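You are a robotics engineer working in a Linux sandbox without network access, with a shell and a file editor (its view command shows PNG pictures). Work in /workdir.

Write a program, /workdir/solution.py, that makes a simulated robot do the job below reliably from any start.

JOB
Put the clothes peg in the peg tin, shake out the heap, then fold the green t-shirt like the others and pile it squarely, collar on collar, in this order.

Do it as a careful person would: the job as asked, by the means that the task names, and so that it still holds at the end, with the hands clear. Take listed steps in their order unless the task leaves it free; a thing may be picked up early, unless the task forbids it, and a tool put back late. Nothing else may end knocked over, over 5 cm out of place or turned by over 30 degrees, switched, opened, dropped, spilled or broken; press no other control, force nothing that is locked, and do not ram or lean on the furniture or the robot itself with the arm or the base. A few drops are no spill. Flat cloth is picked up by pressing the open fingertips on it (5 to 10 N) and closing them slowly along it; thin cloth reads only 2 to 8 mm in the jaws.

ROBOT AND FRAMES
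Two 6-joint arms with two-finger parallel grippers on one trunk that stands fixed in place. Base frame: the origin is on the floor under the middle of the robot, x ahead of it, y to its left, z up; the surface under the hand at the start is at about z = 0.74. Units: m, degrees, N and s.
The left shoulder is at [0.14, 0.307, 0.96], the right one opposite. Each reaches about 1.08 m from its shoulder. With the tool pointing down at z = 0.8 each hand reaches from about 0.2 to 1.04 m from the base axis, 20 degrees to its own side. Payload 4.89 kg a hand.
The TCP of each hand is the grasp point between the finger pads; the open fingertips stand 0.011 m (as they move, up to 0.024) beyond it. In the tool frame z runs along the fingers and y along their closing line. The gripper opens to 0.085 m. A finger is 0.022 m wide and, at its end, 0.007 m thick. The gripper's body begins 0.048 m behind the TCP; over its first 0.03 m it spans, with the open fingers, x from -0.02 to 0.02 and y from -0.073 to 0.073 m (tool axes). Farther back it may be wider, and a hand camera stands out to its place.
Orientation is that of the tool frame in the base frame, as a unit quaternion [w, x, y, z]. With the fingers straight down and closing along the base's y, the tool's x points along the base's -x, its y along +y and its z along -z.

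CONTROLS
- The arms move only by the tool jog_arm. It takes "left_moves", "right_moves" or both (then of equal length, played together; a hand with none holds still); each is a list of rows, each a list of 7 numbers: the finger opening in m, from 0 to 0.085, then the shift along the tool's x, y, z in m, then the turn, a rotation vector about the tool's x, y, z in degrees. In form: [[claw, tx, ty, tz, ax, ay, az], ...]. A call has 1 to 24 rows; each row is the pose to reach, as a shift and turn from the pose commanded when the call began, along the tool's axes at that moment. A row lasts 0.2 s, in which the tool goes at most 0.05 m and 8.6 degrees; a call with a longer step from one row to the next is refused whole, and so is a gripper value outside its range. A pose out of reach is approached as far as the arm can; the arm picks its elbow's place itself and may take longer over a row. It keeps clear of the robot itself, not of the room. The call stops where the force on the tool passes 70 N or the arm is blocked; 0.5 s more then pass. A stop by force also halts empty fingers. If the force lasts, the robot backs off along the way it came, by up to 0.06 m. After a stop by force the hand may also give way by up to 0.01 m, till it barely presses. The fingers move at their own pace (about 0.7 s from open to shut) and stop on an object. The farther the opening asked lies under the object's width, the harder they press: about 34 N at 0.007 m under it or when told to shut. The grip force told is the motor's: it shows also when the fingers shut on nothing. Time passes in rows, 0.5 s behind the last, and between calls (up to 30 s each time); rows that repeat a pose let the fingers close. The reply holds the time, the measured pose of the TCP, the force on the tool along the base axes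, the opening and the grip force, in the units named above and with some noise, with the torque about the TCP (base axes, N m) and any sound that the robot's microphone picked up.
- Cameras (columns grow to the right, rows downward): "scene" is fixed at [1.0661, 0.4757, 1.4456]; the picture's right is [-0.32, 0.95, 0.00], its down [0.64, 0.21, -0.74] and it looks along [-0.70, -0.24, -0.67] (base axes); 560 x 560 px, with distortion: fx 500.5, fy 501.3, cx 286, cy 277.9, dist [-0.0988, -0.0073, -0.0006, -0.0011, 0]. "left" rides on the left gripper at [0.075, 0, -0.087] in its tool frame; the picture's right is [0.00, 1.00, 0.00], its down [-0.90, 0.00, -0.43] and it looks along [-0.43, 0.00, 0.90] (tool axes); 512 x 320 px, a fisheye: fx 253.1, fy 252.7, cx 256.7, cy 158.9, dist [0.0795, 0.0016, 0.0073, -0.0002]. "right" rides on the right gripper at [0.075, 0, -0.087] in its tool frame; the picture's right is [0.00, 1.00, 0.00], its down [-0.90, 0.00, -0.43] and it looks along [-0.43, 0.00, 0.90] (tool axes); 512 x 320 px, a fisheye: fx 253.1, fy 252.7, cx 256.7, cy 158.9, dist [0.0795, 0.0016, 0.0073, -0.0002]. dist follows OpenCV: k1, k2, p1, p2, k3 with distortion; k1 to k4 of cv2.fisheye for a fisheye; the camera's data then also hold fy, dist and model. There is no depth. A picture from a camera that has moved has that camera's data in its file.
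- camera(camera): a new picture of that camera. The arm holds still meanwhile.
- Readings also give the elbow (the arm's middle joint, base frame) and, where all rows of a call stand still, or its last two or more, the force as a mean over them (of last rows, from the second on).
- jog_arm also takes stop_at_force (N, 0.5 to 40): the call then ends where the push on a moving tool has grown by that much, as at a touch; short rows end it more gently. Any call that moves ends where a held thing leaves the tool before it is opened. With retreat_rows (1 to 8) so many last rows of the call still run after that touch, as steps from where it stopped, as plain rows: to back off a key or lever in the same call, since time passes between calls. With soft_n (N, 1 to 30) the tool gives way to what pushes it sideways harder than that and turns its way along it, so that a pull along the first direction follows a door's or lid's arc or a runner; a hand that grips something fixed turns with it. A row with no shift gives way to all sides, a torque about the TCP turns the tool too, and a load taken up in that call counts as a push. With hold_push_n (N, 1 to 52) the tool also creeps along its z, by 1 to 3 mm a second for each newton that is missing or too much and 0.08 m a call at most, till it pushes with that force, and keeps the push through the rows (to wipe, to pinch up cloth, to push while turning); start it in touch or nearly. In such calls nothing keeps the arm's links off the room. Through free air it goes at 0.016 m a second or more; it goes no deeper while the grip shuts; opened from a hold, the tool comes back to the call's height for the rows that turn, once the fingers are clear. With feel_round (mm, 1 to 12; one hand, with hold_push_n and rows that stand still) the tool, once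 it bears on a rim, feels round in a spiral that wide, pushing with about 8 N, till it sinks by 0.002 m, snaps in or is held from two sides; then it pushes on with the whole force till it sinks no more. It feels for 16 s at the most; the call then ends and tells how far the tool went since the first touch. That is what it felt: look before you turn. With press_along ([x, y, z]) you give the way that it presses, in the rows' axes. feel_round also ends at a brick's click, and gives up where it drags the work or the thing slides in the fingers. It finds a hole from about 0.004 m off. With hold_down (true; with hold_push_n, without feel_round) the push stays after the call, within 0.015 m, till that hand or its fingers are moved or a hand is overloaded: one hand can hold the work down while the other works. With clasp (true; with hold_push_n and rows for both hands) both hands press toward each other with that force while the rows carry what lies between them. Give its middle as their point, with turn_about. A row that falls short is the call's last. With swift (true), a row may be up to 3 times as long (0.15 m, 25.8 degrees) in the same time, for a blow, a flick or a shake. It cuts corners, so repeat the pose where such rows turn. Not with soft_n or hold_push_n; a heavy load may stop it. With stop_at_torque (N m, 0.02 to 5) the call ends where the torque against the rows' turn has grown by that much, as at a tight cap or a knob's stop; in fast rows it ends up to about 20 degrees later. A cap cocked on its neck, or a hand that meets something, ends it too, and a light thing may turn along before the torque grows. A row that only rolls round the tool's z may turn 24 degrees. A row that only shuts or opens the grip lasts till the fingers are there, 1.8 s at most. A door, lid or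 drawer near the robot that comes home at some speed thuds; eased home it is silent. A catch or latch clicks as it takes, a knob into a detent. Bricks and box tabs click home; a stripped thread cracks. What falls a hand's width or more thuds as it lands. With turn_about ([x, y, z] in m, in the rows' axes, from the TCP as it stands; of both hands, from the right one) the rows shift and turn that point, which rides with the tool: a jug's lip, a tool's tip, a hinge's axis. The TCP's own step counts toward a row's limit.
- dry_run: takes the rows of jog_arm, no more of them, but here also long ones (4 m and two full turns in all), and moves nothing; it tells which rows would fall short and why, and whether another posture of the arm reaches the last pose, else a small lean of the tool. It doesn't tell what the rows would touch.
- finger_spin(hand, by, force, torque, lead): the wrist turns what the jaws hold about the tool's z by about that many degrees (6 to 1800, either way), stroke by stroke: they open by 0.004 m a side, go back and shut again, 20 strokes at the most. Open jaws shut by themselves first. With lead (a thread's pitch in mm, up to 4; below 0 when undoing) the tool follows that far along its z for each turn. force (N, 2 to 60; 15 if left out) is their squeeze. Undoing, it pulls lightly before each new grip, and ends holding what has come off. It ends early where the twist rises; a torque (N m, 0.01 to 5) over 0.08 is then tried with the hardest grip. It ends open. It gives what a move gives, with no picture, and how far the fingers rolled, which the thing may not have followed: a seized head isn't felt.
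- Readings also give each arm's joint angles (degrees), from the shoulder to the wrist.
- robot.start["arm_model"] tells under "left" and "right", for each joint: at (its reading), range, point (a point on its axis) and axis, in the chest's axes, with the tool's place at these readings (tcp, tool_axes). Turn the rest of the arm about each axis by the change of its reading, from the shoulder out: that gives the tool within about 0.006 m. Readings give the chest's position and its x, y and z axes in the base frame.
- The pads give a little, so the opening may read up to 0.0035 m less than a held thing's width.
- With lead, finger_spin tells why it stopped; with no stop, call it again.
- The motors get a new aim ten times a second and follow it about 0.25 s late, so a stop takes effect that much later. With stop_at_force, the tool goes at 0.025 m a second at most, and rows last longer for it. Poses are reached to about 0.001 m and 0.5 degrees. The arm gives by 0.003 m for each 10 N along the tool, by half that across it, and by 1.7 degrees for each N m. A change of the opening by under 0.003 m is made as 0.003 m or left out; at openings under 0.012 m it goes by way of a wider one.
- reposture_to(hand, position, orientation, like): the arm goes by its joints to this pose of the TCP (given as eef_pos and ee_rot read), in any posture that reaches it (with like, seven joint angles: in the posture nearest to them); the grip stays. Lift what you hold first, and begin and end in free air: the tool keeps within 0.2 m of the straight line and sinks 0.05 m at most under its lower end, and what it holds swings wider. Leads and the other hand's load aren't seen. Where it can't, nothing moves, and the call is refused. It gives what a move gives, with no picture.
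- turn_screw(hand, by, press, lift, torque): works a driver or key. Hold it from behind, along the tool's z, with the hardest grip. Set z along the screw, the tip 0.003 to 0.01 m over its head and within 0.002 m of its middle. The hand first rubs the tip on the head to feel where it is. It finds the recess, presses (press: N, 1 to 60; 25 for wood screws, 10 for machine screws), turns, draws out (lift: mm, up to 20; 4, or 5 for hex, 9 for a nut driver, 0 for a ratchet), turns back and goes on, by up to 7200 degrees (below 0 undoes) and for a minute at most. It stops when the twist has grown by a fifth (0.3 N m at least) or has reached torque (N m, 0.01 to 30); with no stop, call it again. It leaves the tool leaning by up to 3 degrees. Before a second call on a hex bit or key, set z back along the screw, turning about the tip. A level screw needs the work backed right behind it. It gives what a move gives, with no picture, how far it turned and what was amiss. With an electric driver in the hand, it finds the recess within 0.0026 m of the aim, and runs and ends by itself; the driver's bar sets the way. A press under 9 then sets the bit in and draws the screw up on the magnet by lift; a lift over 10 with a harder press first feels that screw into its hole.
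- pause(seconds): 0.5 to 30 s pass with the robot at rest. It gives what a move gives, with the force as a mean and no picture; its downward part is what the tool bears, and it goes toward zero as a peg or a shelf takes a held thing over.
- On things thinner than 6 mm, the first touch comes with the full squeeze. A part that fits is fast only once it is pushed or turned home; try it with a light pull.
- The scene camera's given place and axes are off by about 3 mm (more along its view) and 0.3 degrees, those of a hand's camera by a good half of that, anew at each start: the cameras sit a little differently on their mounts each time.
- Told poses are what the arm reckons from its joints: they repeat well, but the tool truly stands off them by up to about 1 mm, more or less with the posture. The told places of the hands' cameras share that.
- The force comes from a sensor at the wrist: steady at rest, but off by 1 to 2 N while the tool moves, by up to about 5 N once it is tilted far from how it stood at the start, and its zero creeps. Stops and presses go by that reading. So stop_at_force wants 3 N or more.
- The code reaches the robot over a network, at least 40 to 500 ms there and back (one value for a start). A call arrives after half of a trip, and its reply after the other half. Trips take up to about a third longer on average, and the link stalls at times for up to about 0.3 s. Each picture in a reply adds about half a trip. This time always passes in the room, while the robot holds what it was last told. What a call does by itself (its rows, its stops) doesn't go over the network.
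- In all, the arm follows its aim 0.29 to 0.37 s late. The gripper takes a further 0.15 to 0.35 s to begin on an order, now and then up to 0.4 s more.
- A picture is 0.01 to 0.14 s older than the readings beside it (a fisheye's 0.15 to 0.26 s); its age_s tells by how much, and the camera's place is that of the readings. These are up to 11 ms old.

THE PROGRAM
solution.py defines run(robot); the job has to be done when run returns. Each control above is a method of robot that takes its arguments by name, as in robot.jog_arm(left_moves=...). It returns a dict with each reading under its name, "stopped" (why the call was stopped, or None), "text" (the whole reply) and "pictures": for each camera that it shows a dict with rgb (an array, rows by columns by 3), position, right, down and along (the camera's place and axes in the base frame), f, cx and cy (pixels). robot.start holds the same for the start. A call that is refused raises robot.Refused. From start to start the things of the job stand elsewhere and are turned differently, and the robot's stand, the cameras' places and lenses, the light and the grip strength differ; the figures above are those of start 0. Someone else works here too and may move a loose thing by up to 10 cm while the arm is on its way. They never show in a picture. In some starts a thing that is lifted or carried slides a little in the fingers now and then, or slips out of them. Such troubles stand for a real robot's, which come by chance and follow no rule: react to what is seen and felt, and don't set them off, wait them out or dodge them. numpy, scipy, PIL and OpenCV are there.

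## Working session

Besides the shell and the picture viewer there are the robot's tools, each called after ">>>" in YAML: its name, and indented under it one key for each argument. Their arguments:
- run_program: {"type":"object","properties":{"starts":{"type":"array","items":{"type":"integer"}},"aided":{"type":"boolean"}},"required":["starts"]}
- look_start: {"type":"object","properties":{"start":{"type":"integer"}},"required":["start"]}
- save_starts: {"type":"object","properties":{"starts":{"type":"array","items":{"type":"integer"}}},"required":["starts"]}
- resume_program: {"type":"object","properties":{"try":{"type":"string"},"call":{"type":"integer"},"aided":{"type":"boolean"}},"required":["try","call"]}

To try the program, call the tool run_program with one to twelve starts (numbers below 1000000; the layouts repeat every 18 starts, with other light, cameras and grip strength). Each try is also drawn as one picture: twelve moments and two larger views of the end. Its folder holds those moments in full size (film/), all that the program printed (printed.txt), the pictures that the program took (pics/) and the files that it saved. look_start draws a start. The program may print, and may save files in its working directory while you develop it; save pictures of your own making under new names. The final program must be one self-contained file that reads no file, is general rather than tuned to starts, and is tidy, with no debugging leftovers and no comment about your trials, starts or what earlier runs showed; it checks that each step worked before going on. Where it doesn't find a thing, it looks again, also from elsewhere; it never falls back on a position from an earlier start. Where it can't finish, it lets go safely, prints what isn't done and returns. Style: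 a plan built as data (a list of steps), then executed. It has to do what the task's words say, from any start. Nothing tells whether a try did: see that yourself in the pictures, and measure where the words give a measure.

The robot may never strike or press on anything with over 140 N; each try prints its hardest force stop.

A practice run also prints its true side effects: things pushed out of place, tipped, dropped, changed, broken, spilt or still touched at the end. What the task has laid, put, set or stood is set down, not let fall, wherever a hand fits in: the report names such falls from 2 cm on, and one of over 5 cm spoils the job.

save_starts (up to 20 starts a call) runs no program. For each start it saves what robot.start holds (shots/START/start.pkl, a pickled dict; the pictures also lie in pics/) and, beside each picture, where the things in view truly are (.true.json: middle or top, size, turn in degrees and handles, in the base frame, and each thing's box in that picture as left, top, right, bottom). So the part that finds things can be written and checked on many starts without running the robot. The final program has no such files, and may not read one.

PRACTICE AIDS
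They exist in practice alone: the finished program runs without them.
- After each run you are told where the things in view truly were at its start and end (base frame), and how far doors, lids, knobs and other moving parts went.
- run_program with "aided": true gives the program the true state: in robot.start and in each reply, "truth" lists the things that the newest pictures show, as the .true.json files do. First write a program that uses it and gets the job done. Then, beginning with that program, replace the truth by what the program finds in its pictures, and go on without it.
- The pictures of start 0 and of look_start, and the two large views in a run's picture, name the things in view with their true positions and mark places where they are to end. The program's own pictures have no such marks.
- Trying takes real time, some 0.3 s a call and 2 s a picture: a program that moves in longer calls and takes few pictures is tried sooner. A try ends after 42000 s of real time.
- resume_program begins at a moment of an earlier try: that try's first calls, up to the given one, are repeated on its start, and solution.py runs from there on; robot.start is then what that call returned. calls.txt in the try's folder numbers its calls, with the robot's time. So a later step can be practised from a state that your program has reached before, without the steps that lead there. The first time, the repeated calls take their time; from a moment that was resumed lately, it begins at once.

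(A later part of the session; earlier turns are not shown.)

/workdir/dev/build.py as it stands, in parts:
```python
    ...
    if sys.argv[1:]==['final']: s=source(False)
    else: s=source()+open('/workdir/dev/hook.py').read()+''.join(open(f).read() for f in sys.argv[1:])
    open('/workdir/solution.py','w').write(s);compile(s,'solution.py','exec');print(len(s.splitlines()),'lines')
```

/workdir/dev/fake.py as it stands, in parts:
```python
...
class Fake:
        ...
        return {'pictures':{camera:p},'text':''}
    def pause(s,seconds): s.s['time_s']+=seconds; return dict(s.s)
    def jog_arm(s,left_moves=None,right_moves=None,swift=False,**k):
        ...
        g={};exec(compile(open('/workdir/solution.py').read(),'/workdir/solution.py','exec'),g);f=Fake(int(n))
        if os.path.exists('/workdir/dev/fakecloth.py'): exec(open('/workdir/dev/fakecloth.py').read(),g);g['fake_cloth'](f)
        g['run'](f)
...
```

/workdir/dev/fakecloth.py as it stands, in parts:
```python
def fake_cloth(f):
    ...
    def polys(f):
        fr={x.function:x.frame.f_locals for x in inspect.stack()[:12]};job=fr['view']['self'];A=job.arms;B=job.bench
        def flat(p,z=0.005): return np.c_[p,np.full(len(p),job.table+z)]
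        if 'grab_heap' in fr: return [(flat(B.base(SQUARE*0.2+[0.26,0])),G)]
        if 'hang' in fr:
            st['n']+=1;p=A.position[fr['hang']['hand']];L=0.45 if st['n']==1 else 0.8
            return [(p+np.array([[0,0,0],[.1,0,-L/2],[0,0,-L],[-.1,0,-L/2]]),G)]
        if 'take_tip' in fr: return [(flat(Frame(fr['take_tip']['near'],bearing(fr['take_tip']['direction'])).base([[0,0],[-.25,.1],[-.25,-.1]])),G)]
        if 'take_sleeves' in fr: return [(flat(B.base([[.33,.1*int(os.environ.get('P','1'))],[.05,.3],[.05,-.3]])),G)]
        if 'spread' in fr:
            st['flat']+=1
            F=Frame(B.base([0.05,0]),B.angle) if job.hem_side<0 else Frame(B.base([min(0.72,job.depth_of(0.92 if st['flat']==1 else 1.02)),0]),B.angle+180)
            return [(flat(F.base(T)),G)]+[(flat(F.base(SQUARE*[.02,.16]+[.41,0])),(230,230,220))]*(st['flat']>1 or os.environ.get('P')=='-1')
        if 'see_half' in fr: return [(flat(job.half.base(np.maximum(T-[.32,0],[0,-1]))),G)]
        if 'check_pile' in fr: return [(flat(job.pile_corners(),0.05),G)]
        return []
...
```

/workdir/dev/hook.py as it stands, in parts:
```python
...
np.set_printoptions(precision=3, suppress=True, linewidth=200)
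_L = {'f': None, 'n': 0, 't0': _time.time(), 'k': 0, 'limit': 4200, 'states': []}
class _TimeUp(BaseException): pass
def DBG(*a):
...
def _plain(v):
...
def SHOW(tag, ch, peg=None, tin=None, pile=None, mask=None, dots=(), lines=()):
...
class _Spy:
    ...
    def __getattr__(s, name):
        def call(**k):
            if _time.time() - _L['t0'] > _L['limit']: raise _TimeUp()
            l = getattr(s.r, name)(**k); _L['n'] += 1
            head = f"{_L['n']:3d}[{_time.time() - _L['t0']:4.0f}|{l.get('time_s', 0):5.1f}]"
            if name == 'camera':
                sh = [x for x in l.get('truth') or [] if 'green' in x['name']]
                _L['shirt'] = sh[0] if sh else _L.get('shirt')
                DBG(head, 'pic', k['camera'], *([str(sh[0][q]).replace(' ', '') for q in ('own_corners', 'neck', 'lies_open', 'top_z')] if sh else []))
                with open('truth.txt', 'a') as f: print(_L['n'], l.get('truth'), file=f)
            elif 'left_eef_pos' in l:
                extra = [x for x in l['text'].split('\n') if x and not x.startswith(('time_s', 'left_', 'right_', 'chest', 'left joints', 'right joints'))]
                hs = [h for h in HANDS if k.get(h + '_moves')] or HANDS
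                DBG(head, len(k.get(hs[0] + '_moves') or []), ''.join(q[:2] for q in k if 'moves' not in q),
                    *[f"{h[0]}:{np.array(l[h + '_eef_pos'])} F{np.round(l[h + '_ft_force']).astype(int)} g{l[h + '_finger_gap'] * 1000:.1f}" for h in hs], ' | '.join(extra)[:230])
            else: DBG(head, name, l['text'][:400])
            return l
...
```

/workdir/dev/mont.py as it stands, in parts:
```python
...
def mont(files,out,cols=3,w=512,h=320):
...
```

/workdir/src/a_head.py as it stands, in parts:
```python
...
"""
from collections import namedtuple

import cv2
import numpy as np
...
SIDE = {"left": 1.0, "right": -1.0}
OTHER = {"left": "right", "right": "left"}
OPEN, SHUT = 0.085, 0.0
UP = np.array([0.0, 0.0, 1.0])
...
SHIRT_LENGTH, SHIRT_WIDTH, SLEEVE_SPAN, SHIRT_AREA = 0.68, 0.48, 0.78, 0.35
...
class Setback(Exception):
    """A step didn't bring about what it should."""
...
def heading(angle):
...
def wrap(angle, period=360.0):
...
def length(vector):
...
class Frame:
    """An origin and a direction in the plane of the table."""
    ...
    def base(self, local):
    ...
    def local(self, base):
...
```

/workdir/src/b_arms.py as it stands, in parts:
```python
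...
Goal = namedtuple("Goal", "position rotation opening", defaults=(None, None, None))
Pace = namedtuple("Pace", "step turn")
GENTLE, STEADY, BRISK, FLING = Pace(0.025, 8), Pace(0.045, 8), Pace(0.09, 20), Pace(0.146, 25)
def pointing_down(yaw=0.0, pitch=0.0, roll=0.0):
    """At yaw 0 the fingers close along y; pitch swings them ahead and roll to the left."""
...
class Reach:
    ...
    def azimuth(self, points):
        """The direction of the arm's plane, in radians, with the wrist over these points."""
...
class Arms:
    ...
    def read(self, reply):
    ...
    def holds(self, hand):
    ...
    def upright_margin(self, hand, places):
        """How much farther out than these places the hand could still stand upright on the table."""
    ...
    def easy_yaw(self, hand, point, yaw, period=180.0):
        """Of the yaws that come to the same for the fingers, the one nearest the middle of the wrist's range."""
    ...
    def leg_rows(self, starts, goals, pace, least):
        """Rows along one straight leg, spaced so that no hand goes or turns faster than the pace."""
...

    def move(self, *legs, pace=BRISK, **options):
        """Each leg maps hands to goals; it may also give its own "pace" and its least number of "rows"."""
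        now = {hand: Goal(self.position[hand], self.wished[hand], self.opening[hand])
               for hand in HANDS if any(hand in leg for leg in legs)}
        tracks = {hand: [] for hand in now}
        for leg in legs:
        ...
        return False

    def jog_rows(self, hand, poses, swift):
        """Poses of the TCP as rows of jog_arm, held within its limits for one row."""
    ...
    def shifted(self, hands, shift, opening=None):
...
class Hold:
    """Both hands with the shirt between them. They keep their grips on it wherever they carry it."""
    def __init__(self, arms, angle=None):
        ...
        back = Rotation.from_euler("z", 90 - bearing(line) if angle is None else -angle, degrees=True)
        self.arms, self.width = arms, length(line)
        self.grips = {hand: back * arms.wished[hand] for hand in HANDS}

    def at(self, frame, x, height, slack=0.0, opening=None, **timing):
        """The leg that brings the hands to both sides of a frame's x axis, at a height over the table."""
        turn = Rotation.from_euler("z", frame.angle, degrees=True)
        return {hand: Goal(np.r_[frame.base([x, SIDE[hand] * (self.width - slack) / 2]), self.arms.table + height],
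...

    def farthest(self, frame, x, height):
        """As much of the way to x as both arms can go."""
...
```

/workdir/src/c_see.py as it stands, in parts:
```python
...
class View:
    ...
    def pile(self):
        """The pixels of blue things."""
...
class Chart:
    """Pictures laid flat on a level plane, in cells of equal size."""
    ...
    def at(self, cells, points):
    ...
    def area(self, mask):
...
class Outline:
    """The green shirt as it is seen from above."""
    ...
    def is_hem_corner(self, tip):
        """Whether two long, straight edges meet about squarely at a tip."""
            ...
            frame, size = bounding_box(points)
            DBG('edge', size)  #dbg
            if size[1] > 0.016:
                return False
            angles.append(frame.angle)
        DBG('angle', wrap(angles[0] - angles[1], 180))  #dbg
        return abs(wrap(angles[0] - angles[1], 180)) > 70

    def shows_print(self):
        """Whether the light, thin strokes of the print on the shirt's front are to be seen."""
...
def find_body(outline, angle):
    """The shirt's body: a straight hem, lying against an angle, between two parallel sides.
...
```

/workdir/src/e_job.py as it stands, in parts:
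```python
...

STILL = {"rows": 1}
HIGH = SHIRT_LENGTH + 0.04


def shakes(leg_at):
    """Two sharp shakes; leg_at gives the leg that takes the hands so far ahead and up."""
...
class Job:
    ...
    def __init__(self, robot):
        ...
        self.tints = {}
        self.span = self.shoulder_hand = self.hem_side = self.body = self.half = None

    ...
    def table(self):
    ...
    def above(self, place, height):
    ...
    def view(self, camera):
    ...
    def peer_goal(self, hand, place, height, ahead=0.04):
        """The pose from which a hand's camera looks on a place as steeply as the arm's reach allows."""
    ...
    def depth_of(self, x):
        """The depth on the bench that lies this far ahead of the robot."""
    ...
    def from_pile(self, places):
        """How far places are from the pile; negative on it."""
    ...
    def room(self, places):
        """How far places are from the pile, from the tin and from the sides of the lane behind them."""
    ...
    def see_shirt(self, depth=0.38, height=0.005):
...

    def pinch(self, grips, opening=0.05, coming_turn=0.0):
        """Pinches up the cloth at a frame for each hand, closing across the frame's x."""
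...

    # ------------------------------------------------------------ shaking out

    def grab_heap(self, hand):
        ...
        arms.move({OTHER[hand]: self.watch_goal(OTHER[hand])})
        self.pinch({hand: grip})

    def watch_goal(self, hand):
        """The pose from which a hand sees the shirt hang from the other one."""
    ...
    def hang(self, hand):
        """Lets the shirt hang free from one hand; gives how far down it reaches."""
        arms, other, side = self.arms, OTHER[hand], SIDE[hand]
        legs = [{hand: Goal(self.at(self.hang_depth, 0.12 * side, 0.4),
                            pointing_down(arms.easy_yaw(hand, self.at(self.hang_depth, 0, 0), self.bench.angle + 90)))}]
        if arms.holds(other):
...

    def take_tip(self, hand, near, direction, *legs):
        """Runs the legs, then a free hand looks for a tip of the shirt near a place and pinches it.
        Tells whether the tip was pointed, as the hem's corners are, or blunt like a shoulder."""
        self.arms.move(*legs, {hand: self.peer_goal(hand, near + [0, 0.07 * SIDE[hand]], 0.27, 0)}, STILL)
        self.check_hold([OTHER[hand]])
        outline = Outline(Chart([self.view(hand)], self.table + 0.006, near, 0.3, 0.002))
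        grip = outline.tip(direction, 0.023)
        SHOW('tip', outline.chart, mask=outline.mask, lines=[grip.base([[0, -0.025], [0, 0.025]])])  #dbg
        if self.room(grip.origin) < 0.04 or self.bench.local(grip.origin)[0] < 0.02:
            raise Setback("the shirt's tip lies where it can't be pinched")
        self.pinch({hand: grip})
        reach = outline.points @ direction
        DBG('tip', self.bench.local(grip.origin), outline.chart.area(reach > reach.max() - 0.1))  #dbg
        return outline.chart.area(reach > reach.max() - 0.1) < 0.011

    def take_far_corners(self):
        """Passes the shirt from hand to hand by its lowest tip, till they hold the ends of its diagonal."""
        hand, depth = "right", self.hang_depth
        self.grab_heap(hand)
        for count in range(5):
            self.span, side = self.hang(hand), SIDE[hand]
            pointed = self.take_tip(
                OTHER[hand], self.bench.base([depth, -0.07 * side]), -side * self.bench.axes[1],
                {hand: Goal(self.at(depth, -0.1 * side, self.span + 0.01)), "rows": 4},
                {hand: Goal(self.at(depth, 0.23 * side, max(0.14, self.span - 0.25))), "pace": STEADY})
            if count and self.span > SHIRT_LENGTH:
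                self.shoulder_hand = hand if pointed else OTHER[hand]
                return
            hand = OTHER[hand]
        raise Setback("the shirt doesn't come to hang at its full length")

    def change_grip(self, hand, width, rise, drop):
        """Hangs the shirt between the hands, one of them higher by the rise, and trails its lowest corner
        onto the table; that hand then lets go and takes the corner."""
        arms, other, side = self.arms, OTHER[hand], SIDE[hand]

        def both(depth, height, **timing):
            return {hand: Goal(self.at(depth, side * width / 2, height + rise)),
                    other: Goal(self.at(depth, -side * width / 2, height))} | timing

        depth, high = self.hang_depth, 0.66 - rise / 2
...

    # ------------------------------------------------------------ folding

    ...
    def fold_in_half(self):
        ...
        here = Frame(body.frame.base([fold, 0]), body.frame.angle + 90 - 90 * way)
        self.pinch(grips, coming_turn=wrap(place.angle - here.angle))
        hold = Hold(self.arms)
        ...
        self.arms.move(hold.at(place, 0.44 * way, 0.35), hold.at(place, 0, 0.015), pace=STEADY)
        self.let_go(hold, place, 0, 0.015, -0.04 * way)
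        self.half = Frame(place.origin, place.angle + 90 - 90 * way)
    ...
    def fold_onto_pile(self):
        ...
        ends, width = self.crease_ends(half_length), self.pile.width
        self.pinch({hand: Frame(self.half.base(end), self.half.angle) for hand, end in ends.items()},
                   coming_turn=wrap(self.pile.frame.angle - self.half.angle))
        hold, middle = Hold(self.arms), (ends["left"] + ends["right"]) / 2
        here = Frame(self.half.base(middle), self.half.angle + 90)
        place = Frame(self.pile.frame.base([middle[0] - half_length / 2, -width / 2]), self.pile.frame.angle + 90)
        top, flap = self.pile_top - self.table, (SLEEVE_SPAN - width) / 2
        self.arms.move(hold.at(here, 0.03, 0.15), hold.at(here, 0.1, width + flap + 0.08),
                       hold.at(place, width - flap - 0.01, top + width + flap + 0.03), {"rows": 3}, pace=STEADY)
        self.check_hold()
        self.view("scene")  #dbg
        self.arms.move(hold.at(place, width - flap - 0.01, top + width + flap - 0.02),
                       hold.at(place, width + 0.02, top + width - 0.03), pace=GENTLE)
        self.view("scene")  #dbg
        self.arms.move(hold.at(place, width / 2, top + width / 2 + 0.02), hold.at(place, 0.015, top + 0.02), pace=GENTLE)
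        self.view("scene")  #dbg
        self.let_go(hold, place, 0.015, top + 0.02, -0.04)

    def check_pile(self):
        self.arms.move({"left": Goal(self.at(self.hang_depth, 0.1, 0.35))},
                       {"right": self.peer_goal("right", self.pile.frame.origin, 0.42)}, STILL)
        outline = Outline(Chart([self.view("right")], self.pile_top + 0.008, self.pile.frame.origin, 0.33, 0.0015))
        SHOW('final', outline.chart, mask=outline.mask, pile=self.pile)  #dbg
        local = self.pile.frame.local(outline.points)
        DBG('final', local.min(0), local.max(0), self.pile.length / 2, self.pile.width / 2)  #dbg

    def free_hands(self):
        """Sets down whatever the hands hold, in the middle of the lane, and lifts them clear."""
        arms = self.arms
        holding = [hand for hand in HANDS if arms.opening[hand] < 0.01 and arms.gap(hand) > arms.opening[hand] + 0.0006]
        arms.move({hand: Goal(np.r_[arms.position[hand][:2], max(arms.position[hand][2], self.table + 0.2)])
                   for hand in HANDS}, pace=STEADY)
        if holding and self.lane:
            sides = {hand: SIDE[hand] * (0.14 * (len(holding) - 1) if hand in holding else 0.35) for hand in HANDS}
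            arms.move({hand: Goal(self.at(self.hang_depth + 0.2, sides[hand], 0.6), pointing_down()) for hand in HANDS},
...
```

```bash
cd /workdir && python3 - <<'E'
p='src/b_arms.py';s=open(p).read()
old=s[s.index('    def move(self'):s.index('    def jog_rows')]
new='''    def tracks(self, legs, pace):
        """The rows of each hand that the legs move, and the goals at which they end."""
        now = {hand: Goal(self.position[hand], self.wished[hand], self.opening[hand])
               for hand in HANDS if any(hand in leg for leg in legs)}
        tracks = {hand: [] for hand in now}
        for leg in legs:
            goals = {hand: Goal(*(old if new is None else new for old, new in zip(now[hand], leg.get(hand, Goal()))))
                     for hand in now}
            for hand, rows in self.leg_rows(now, goals, leg.get("pace", pace), leg.get("rows", 1)).items():
                tracks[hand] += rows
            now = goals
        return tracks, now

    def can_move(self, *legs):
        tracks = self.tracks(legs, FLING)[0]
        reply = self.robot.dry_run(**{hand + "_moves": self.jog_rows(hand, rows[:24], True)
                                      for hand, rows in tracks.items()})
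        return "fall short" not in reply["text"]

    def move(self, *legs, pace=BRISK, **options):
        """Each leg maps hands to goals; it may also give its own "pace" and its least number of "rows".
        Tells whether a force that was asked for has stopped the move."""
        tracks, goals = self.tracks(legs, pace)
        if any(leg.get("pace", pace).step > STEADY.step for leg in legs):
            options["swift"] = True
        for first in range(0, len(next(iter(tracks.values()))), 24):
            moves = {hand + "_moves": self.jog_rows(hand, rows[first:first + 24], "swift" in options)
                     for hand, rows in tracks.items()}
            self.read(self.robot.jog_arm(**moves, **options))
            self.opening.update({hand: moves[hand + "_moves"][-1][0] for hand in tracks})
            if self.reply["stopped"]:
                break
        if "stop_at_force" in options:
            return bool(self.reply["stopped"])
        if self.reply["stopped"] or any(length(goal.position - self.position[hand]) > 0.12 for hand, goal in goals.items()):
            self.wished.update({hand: self.rotation[hand] for hand in goals})
            raise Setback("a move was cut short: " + (self.reply["stopped"] or "the arm can't get there"))
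        self.wished.update({hand: goal.rotation for hand, goal in goals.items()})
        return False

'''
s=s.replace(old,new)
s=s.replace('''    def at(self, frame, x, height, slack=0.0, opening=None, **timing):
        """The leg that brings the hands to both sides of a frame's x axis, at a height over the table."""
        turn = Rotation.from_euler("z", frame.angle, degrees=True)''','''    def at(self, frame, x, height, slack=0.0, opening=None, **timing):
        """The leg that brings the hands to both sides of a frame's x axis, at a height over the table."""
        turn = Rotation.from_euler("yz", [-self.pitch, frame.angle], degrees=True)''')
s=s.replace("self.arms, self.width = arms, length(line)","self.arms, self.width, self.pitch = arms, length(line), 0.0")
s=s.replace('''    def farthest(self''','''    def release(self, frame, x, height, sweep):
        """The legs that open both hands and lift them off, brushing the pinched edge over by the sweep along x."""
        return [self.at(frame, x, height, opening=0.035), {"rows": 3}, self.at(frame, x + sweep, height + 0.01),
                self.at(frame, x + sweep, height + 0.05), self.at(frame, x, height + 0.13, pace=STEADY)]

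    def farthest(self''')
open(p,'w').write(s)

p='src/e_job.py';s=open(p).read()
old=s[s.index('    def pinch('):s.index('    # ------------------------------------------------------------ shaking out')]
new='''    def pinch(self, grips, coming_turns):
        """Pinches up the cloth at a frame for each hand, closing across the frame's x.
        The wrists are set so that they can make their coming turns."""
        arms, over, down = self.arms, {}, {"pace": STEADY}
        for hand, grip in grips.items():
            yaw = arms.easy_yaw(hand, grip.origin, grip.angle + coming_turns[hand] / 2) - coming_turns[hand] / 2
            ground = self.pile_top if self.from_pile(grip.origin) < 0.02 else self.table
            over[hand] = Goal(np.r_[grip.origin, ground + 0.13], pointing_down(yaw), 0.05)
            down[hand] = Goal(np.r_[grip.origin, ground + 0.008])
        arms.move(over, down)
        with suppress(Setback):
            arms.move({"rows": 6}, arms.shifted(grips, 0.004 * UP, SHUT) | {"rows": 4}, pace=GENTLE, hold_push_n=7)
        if not all(arms.holds(hand) for hand in grips):
            arms.move(arms.shifted(grips, 0.001 * UP, SHUT), {"rows": 3}, pace=GENTLE)
        if not all(arms.holds(hand) for hand in grips):
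            raise Setback("a pinch caught no cloth")

    def take_corners(self, tips):
        """Pinches up a corner for each hand and turns it to point away from the other hand."""
        arms, grips = self.arms, dict(tips)
        for hand, tip in tips.items():
            if arms.upright_margin(hand, tip.origin) < -0.02:
                grips[hand] = Frame(tip.origin, np.degrees(arms.reach[hand].azimuth(tip.origin)))
        turns = {hand: wrap(self.bench.angle + 90 * SIDE[hand] - grip.angle) for hand, grip in grips.items()}
        self.pinch(grips, turns)
        arms.move({hand: Goal(self.above(tip.base([-0.04, 0]), 0.14),
                              Rotation.from_euler("z", turns[hand], degrees=True) * arms.wished[hand])
                   for hand, tip in tips.items()})

    def check_hold(self, hands=HANDS):
        if not all(self.arms.holds(hand) for hand in hands):
            raise Setback("the shirt has slipped out of the fingers")

    def let_go(self, legs):
        self.check_hold()
        self.arms.move(*legs, pace=GENTLE)

'''
s=s.replace(old,new)
s=s.replace('''        self.pinch({hand: grip})

    def watch_goal''','''        self.pinch({hand: grip}, {hand: 0})

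    def watch_goal''')
old=s[s.index('    def take_tip('):s.index('    # ------------------------------------------------------------ folding')]
new='''    def take_tip(self, hand, near, direction, *legs):
        """Runs the legs; then a free hand looks for a tip of the shirt near a place, pinches it and tells its kind."""
        self.arms.move(*legs, {hand: self.peer_goal(hand, near + [0, 0.05 * SIDE[hand]], 0.27, 0)}, STILL)
        self.check_hold([OTHER[hand]])
        outline = Outline(Chart([self.view(hand)], self.table + 0.006, near, 0.36, 0.002))
        tip = outline.tip(direction, 0.026)
        reach = outline.points @ direction
        kind = Tip(outline.chart.area(reach > reach.max() - 0.1) < 0.011, outline.is_hem_corner(tip))
        SHOW('tip', outline.chart, mask=outline.mask, lines=[tip.base([[0, -0.025], [0, 0.025]])])  #dbg
        DBG('tip', self.bench.local(tip.origin), outline.chart.area(reach > reach.max() - 0.1), kind.square)  #dbg
        if self.room(tip.origin) < 0.04 or self.bench.local(tip.origin)[0] < 0.02:
            raise Setback("the shirt's tip lies where it can't be pinched")
        self.take_corners({hand: tip})
        return kind

    def take_far_corners(self):
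        """Passes the shirt from hand to hand by its lowest tip, till they hold the ends of its diagonal:
        a pointed corner of the hem and a blunt shoulder."""
        hand, depth = "right", self.hang_depth
        self.grab_heap(hand)
        for count in range(5):
            self.span, side = self.hang(hand), SIDE[hand]
            tip = self.take_tip(
                OTHER[hand], self.bench.base([depth, -0.07 * side]), -side * self.bench.axes[1],
                {hand: Goal(self.at(depth, -0.1 * side, self.span + 0.01)), "rows": 4},
                {hand: Goal(self.at(depth, 0.23 * side, max(0.14, self.span - 0.25))), "pace": STEADY})
            if count and self.span > SHIRT_LENGTH:
                self.hem_hand = OTHER[hand] if tip.pointed else hand
                return
            hand = OTHER[hand]
        raise Setback("the shirt doesn't come to hang at its full length")

    def change_grip(self, hand, width, rise, drop):
        """Hangs the shirt between the hands, one of them higher by the rise, and trails its lowest corner
        onto the table; that hand then lets go and takes the corner."""
        arms, other, side = self.arms, OTHER[hand], SIDE[hand]

        def both(depth, height, **timing):
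            return {hand: Goal(self.at(depth, side * width / 2, height + rise)),
                    other: Goal(self.at(depth, -side * width / 2, height))} | timing

        depth, high = self.hang_depth, 0.66 - rise / 2
        arms.move(both(depth, high), *shakes(lambda ahead, up: both(depth + ahead, high + up)),
                  both(0.46, drop + 0.06, rows=5), STILL)
        arms.move(both(0.44, drop), both(0.1, drop - 0.29), pace=STEADY)
        self.check_hold([other])
        return self.take_tip(hand, self.bench.base([0.32, -0.05 * side]), heading(self.bench.angle - 20 * side),
                             {hand: Goal(self.at(0.12, 0.17 * side, 0.09))}, {hand: Goal(opening=OPEN)}, {"rows": 3},
                             {hand: Goal(self.at(0.12, 0.17 * side, 0.22)),
                              other: Goal(self.at(0.1, -side * max(0.22, width / 2), drop - 0.31))})

    def stretch(self):
        """Lifts the shirt and draws the hands apart, as far as the hem is wide; tells whether it came taut."""
        hold = Hold(self.arms, self.bench.angle)
        hold.width = 0.72 * SHIRT_WIDTH
        self.arms.move(hold.at(self.bench, self.hang_depth + 0.05, 0.3), hold.at(self.bench, self.hang_depth, HIGH))
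        self.check_hold()
        taut = self.arms.move(hold.at(self.bench, self.hang_depth, HIGH, slack=hold.width - SHIRT_WIDTH),
                              pace=Pace(0.005, 8), stop_at_force=3.5)
        self.check_hold()
        DBG('width', taut, Hold(self.arms).width)  #dbg
        return taut

    def take_hem(self):
        """Goes round the shirt from corner to corner, till the hands hold the two square corners of its hem."""
        hand, square = self.hem_hand, dict.fromkeys(HANDS, False)
        square[hand] = self.change_grip(hand, self.span - 0.15, 0, 0.48).square
        for _ in range(5):
            taut = self.stretch()
            if taut and all(square.values()):
                return self.lay_by_hem(-1)
            if square[hand] or not square[OTHER[hand]]:
                hand = OTHER[hand]
            width = 0.65 * Hold(self.arms).width if taut else 0.35
            square[hand] = self.change_grip(hand, width, width - 0.02, 0.48 if taut else 0.42).square
        raise Setback("the hands don't find the hem")

    def lay_by_hem(self, hem_side):
        """Shakes the shirt by its hem and lays it out with the hem far from the robot (1) or near it (-1)."""
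        hold, lane = Hold(self.arms, self.bench.angle), Frame(self.bench.base([0, -0.01]), self.bench.angle)
        hold.width -= 0.006
        self.arms.move(*shakes(lambda ahead, up: hold.at(lane, self.hang_depth + ahead, HIGH + up, 0.02)), {"rows": 2})
        if hem_side < 0:
            start, end = hold.farthest(lane, 0.74, HIGH), 0.05
            legs = [hold.at(lane, start, HIGH, pace=FLING if start < 0.55 else BRISK),
                    hold.at(lane, start, HIGH - 0.08, rows=2)]
        else:
            end = hold.farthest(lane, 0.76, 0.01) - 0.05
            start = max(end - SHIRT_LENGTH - 0.05, -0.05, self.depth_of(0.29))
            legs = [hold.at(lane, start, HIGH, pace=STEADY), STILL, hold.at(lane, start, min(0.56, 0.85 * (end - start)))]
        self.arms.move(*legs, hold.at(lane, end - 0.13 * hem_side, 0.07))
        self.arms.move(hold.at(lane, end - 0.05 * hem_side, 0.012), hold.at(lane, end, 0.01), pace=GENTLE)
        self.let_go(hold.release(lane, end, 0.01, 0.02 * hem_side))
        self.hem_side = hem_side

    def spread(self):
        """Takes the shirt up by its hem and lays it out anew, till it lies open with its front up.
        Laying it the other way round turns it over."""
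        for attempt in range(6):
            outline = self.see_shirt()
            front_up = outline.shows_print()
            body = find_body(outline, self.bench.angle + 90 + 90 * self.hem_side)
            SHOW('flat', outline.chart, mask=outline.mask, lines=[body.frame.base(np.array([[.32, .5], [0, .5], [0, 0], [body.reach, 0], [0, 0], [0, -.5], [.32, -.5]]) * [1, body.width])] if body else [])  #dbg
            if not body:
                break
            overhang = 0.0
            if self.bench.local(body.frame.base([body.reach, 0]))[0] < 0.02:
                overhang, body = SHIRT_LENGTH - body.reach, body._replace(reach=SHIRT_LENGTH)
            share = outline.area / SHIRT_AREA + 0.8 * overhang / SHIRT_LENGTH
            DBG('flat', share, _L['shirt'] and _L['shirt']['lies_open'], front_up, _plain(body))  #dbg
            is_open = (share > 0.86 - 0.025 * attempt and 0.92 < body.width / SHIRT_WIDTH < 1.06
                       and body.roughness < 0.04 and abs(body.skew) < 0.12)
            if is_open and front_up:
                self.body = body
                return
            if share < 0.55 + 0.06 * attempt:
                break
            self.take_corners({hand: outline.tip([self.hem_side, SIDE[hand]] @ self.bench.axes, 0.024) for hand in HANDS})
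            if not self.stretch():
                break
            self.lay_by_hem(-self.hem_side if not front_up and (is_open or attempt) else self.hem_side)
        raise Setback("the shirt doesn't come to lie open")

'''
s=s.replace(old,new)
s=s.replace("self.shoulder_hand = self.hem_side","self.hem_hand = self.hem_side")
s=s.replace('''HIGH = SHIRT_LENGTH + 0.04
''','''HIGH = SHIRT_LENGTH + 0.04
Tip = namedtuple("Tip", "pointed square")
''')
s=s.replace('''        legs = [{hand: Goal(self.at(self.hang_depth, 0.12 * side, 0.4),
                            pointing_down(arms.easy_yaw(hand, self.at(self.hang_depth, 0, 0), self.bench.angle + 90)))}]''','''        legs = [{hand: Goal(self.at(self.hang_depth, 0.12 * side, 0.4))}]''')
s=s.replace("self.pinch(grips, coming_turn=wrap(place.angle - here.angle))","self.pinch(grips, dict.fromkeys(HANDS, wrap(place.angle - here.angle)))")
s=s.replace("self.let_go(hold, place, 0, 0.015, -0.04 * way)","self.let_go(hold.release(place, 0, 0.015, -0.04 * way))")
old=s[s.index('        self.pinch({hand: Frame(self.half.base(end)'):s.index('    def check_pile')]
new='''        self.pinch({hand: Frame(self.half.base(end), self.half.angle) for hand, end in ends.items()},
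                   dict.fromkeys(HANDS, wrap(self.pile.frame.angle - self.half.angle)))
        middle = (ends["left"] + ends["right"]) / 2
        self.lay_on_pile(Frame(self.half.base(middle), self.half.angle + 90), middle[0] - half_length / 2)

    def lay_on_pile(self, here, station):
        arms, hold, width = self.arms, Hold(self.arms), self.pile.width
        top, flap = self.pile_top - self.table, V['flap']
        hold.width += V['stretch']
        arms.move(hold.at(here, 0.03, 0.15), hold.at(here, 0.1, width + flap + 0.08), pace=STEADY)
        self.check_hold()
        place = Frame(self.pile.frame.base([station + V['along'], -width / 2]), self.pile.frame.angle + 90)
        first = Frame(place.base([0, -V['bias']]), place.angle)
        for hold.pitch in (0, -12, -24, -36):
            over = [hold.at(first, width - flap - 0.01, top + width + flap + 0.03), {"rows": 3}]
            out = [hold.at(first, width - flap - 0.01, top + width + flap - 0.02), hold.at(first, width - 0.1, top + width + 0.1 - V['low']),
                   hold.at(place, width + V['over'], top + width - V['over'] - V['low'])]
            back = [hold.at(place, width / 2, top + width / 2 + 0.02), hold.at(place, 0.02, top + 0.02)]
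            release = hold.release(place, 0.02, top + 0.02, -0.035)
            if arms.can_move(over[0], *out, *back, release[2], release[3]):
                break
        else:
            raise Setback("both hands can't reach the pile")
        DBG('pitch', hold.pitch)  #dbg
        arms.move(*over, pace=STEADY)
        self.check_hold()
        self.view("scene")  #dbg
        arms.move(*out, pace=GENTLE)
        self.view("scene")  #dbg
        arms.move(*back, pace=GENTLE)
        self.let_go(release)

'''
s=s.replace(old,new)
s=s.replace('''        self.arms.move({"left": Goal(self.at(self.hang_depth, 0.1, 0.35))},
                       {"right": self.peer''','''        self.arms.move(self.arms.shifted(HANDS, [0.12, 0, 0.12]), {"left": Goal(self.at(self.hang_depth, 0.1, 0.35))},
                       {"right": self.peer''')
s=s.replace('''        arms.move({hand: Goal(np.r_[arms.position[hand][:2], max(arms.position[hand][2], self.table + 0.2)])
                   for hand in HANDS}, pace=STEADY)''','''        arms.move({hand: Goal(np.maximum(arms.position[hand], [0.38, -np.inf, self.table + 0.2])) for hand in HANDS},
                  pace=STEADY)''')
s=s.replace('''STILL = {"rows": 1}
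''','''STILL = {"rows": 1}
V = dict(flap=0.21, stretch=0.004, along=0.008, bias=0.0, over=0.02, low=0.01)
''')
open(p,'w').write(s)
p='src/a_head.py';s=open(p).read()
s=s.replace("from collections import namedtuple\n","from collections import namedtuple\nfrom contextlib import suppress\n");open(p,'w').write(s)
p='src/c_see.py';s=open(p).read()
s=s.replace("            DBG('edge', size)  #dbg\n","").replace("        DBG('angle', wrap(angles[0] - angles[1], 180))  #dbg\n","");open(p,'w').write(s)
p='dev/fake.py';s=open(p).read()
s=s.replace("    def pause(s","    def dry_run(s,**k): return {'text':''}\n    def pause(s");open(p,'w').write(s)
p='dev/fakecloth.py';s=open(p).read()
s=s.replace("[[0,0],[-.25,.1],[-.25,-.1]]","[[0,0],[-.25,.25],[-.25,-.25]]").replace("st['flat']>1","st['flat']>2").replace("st['flat']==1","st['flat']<0");open(p,'w').write(s)
p='dev/hook.py';s=open(p).read()
s=s.replace("'states': []}","'states': [], 'shirt': None}").replace("l['text'][:400]","l['text'][:130].replace('\\n',' ')");open(p,'w').write(s)
s=open('dev/mont.py').read()
s=s.replace("        s=min","        if f.endswith('_tip.png') and len(im)==360: im=im[50:280,65:295]\n        s=min")
open('dev/mont.py','w').write(s)
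E
python3 dev/build.py && for P in 1 -1; do P=$P timeout 500 python3 dev/fake.py 3 0 7 2>&1 | tail -30;grep -h "half place" /tmp/fk_{3,0,7}.txt; done
```

```text
1308 lines
Done: the peg is in its tin and the green t-shirt lies folded on the pile.
# 3
 43[   2| 81.2] REACH left row 20 [0.99 0.22 1.52] 0.834 90 97 REACH left row 21 [0.99 0.22 1.52] 0.834 90 97
 44[   2| 85.5] REACH left row 0 [0.98 0.22 1.5 ] 0.816 90 97
 76[   3|163.7] REACH right row 4 [ 1.01 -0.01  0.78] 0.816 90 -113 REACH right row 5 [1.03 0.01 0.78] 0.829 90 -113 REACH rig
Done: the peg is in its tin and the green t-shirt lies folded on the pile.
# 0
 38[   2| 66.5] REACH right row 7 [0.68 0.12 0.91] 0.731 89 -178
 76[   3|165.5] REACH right row 5 [0.98 0.07 0.78] 0.812 90 -125
Done: the peg is in its tin and the green t-shirt lies folded on the pile.
# 7
 38[   2| 65.5] REACH right row 7 [0.56 0.19 0.91] 0.695 88 -174
half place -1 -0.0024 [0.33 0.04] 50.0 [18 12 25 20] [-0.01  -0.008  0.005  0.022]
half place -1 0.0472 [0.39 0.1 ] 65.0 [ 0 10 12  1] [0.039 0.04  0.041 0.06 ]
half place -1 0.0438 [0.45 0.1 ] 65.0 [12  0  2 10] [0.035 0.043 0.053 0.053]
Done: the peg is in its tin and the green t-shirt lies folded on the pile.
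# 3
 43[   2| 81.2] REACH left row 20 [0.99 0.22 1.52] 0.834 90 97 REACH left row 21 [0.99 0.22 1.52] 0.834 90 97
 44[   2| 85.5] REACH left row 0 [0.98 0.22 1.5 ] 0.816 90 97
 61[   3|128.3] REACH left row 21 [ 1.01 -0.06  1.15] 0.812 90 -34
Done: the peg is in its tin and the green t-shirt lies folded on the pile.
# 0
 38[   2| 66.5] REACH right row 7 [0.68 0.12 0.91] 0.731 89 -178
Done: the peg is in its tin and the green t-shirt lies folded on the pile.
# 7
 38[   2| 65.5] REACH right row 7 [0.56 0.19 0.91] 0.695 88 -174
half place 1 -0.123 [0.15 0.16] -65.0 [ 1  5 15 10] [-0.13  -0.128 -0.018 -0.007]
half place 1 0.0307 [0.17 0.06] -45.0 [16 10 15 25] [0.023 0.027 0.033 0.036]
half place 1 0.0465 [0.33 0.06] -50.0 [16  5 10 25] [0.038 0.038 0.042 0.051]
```

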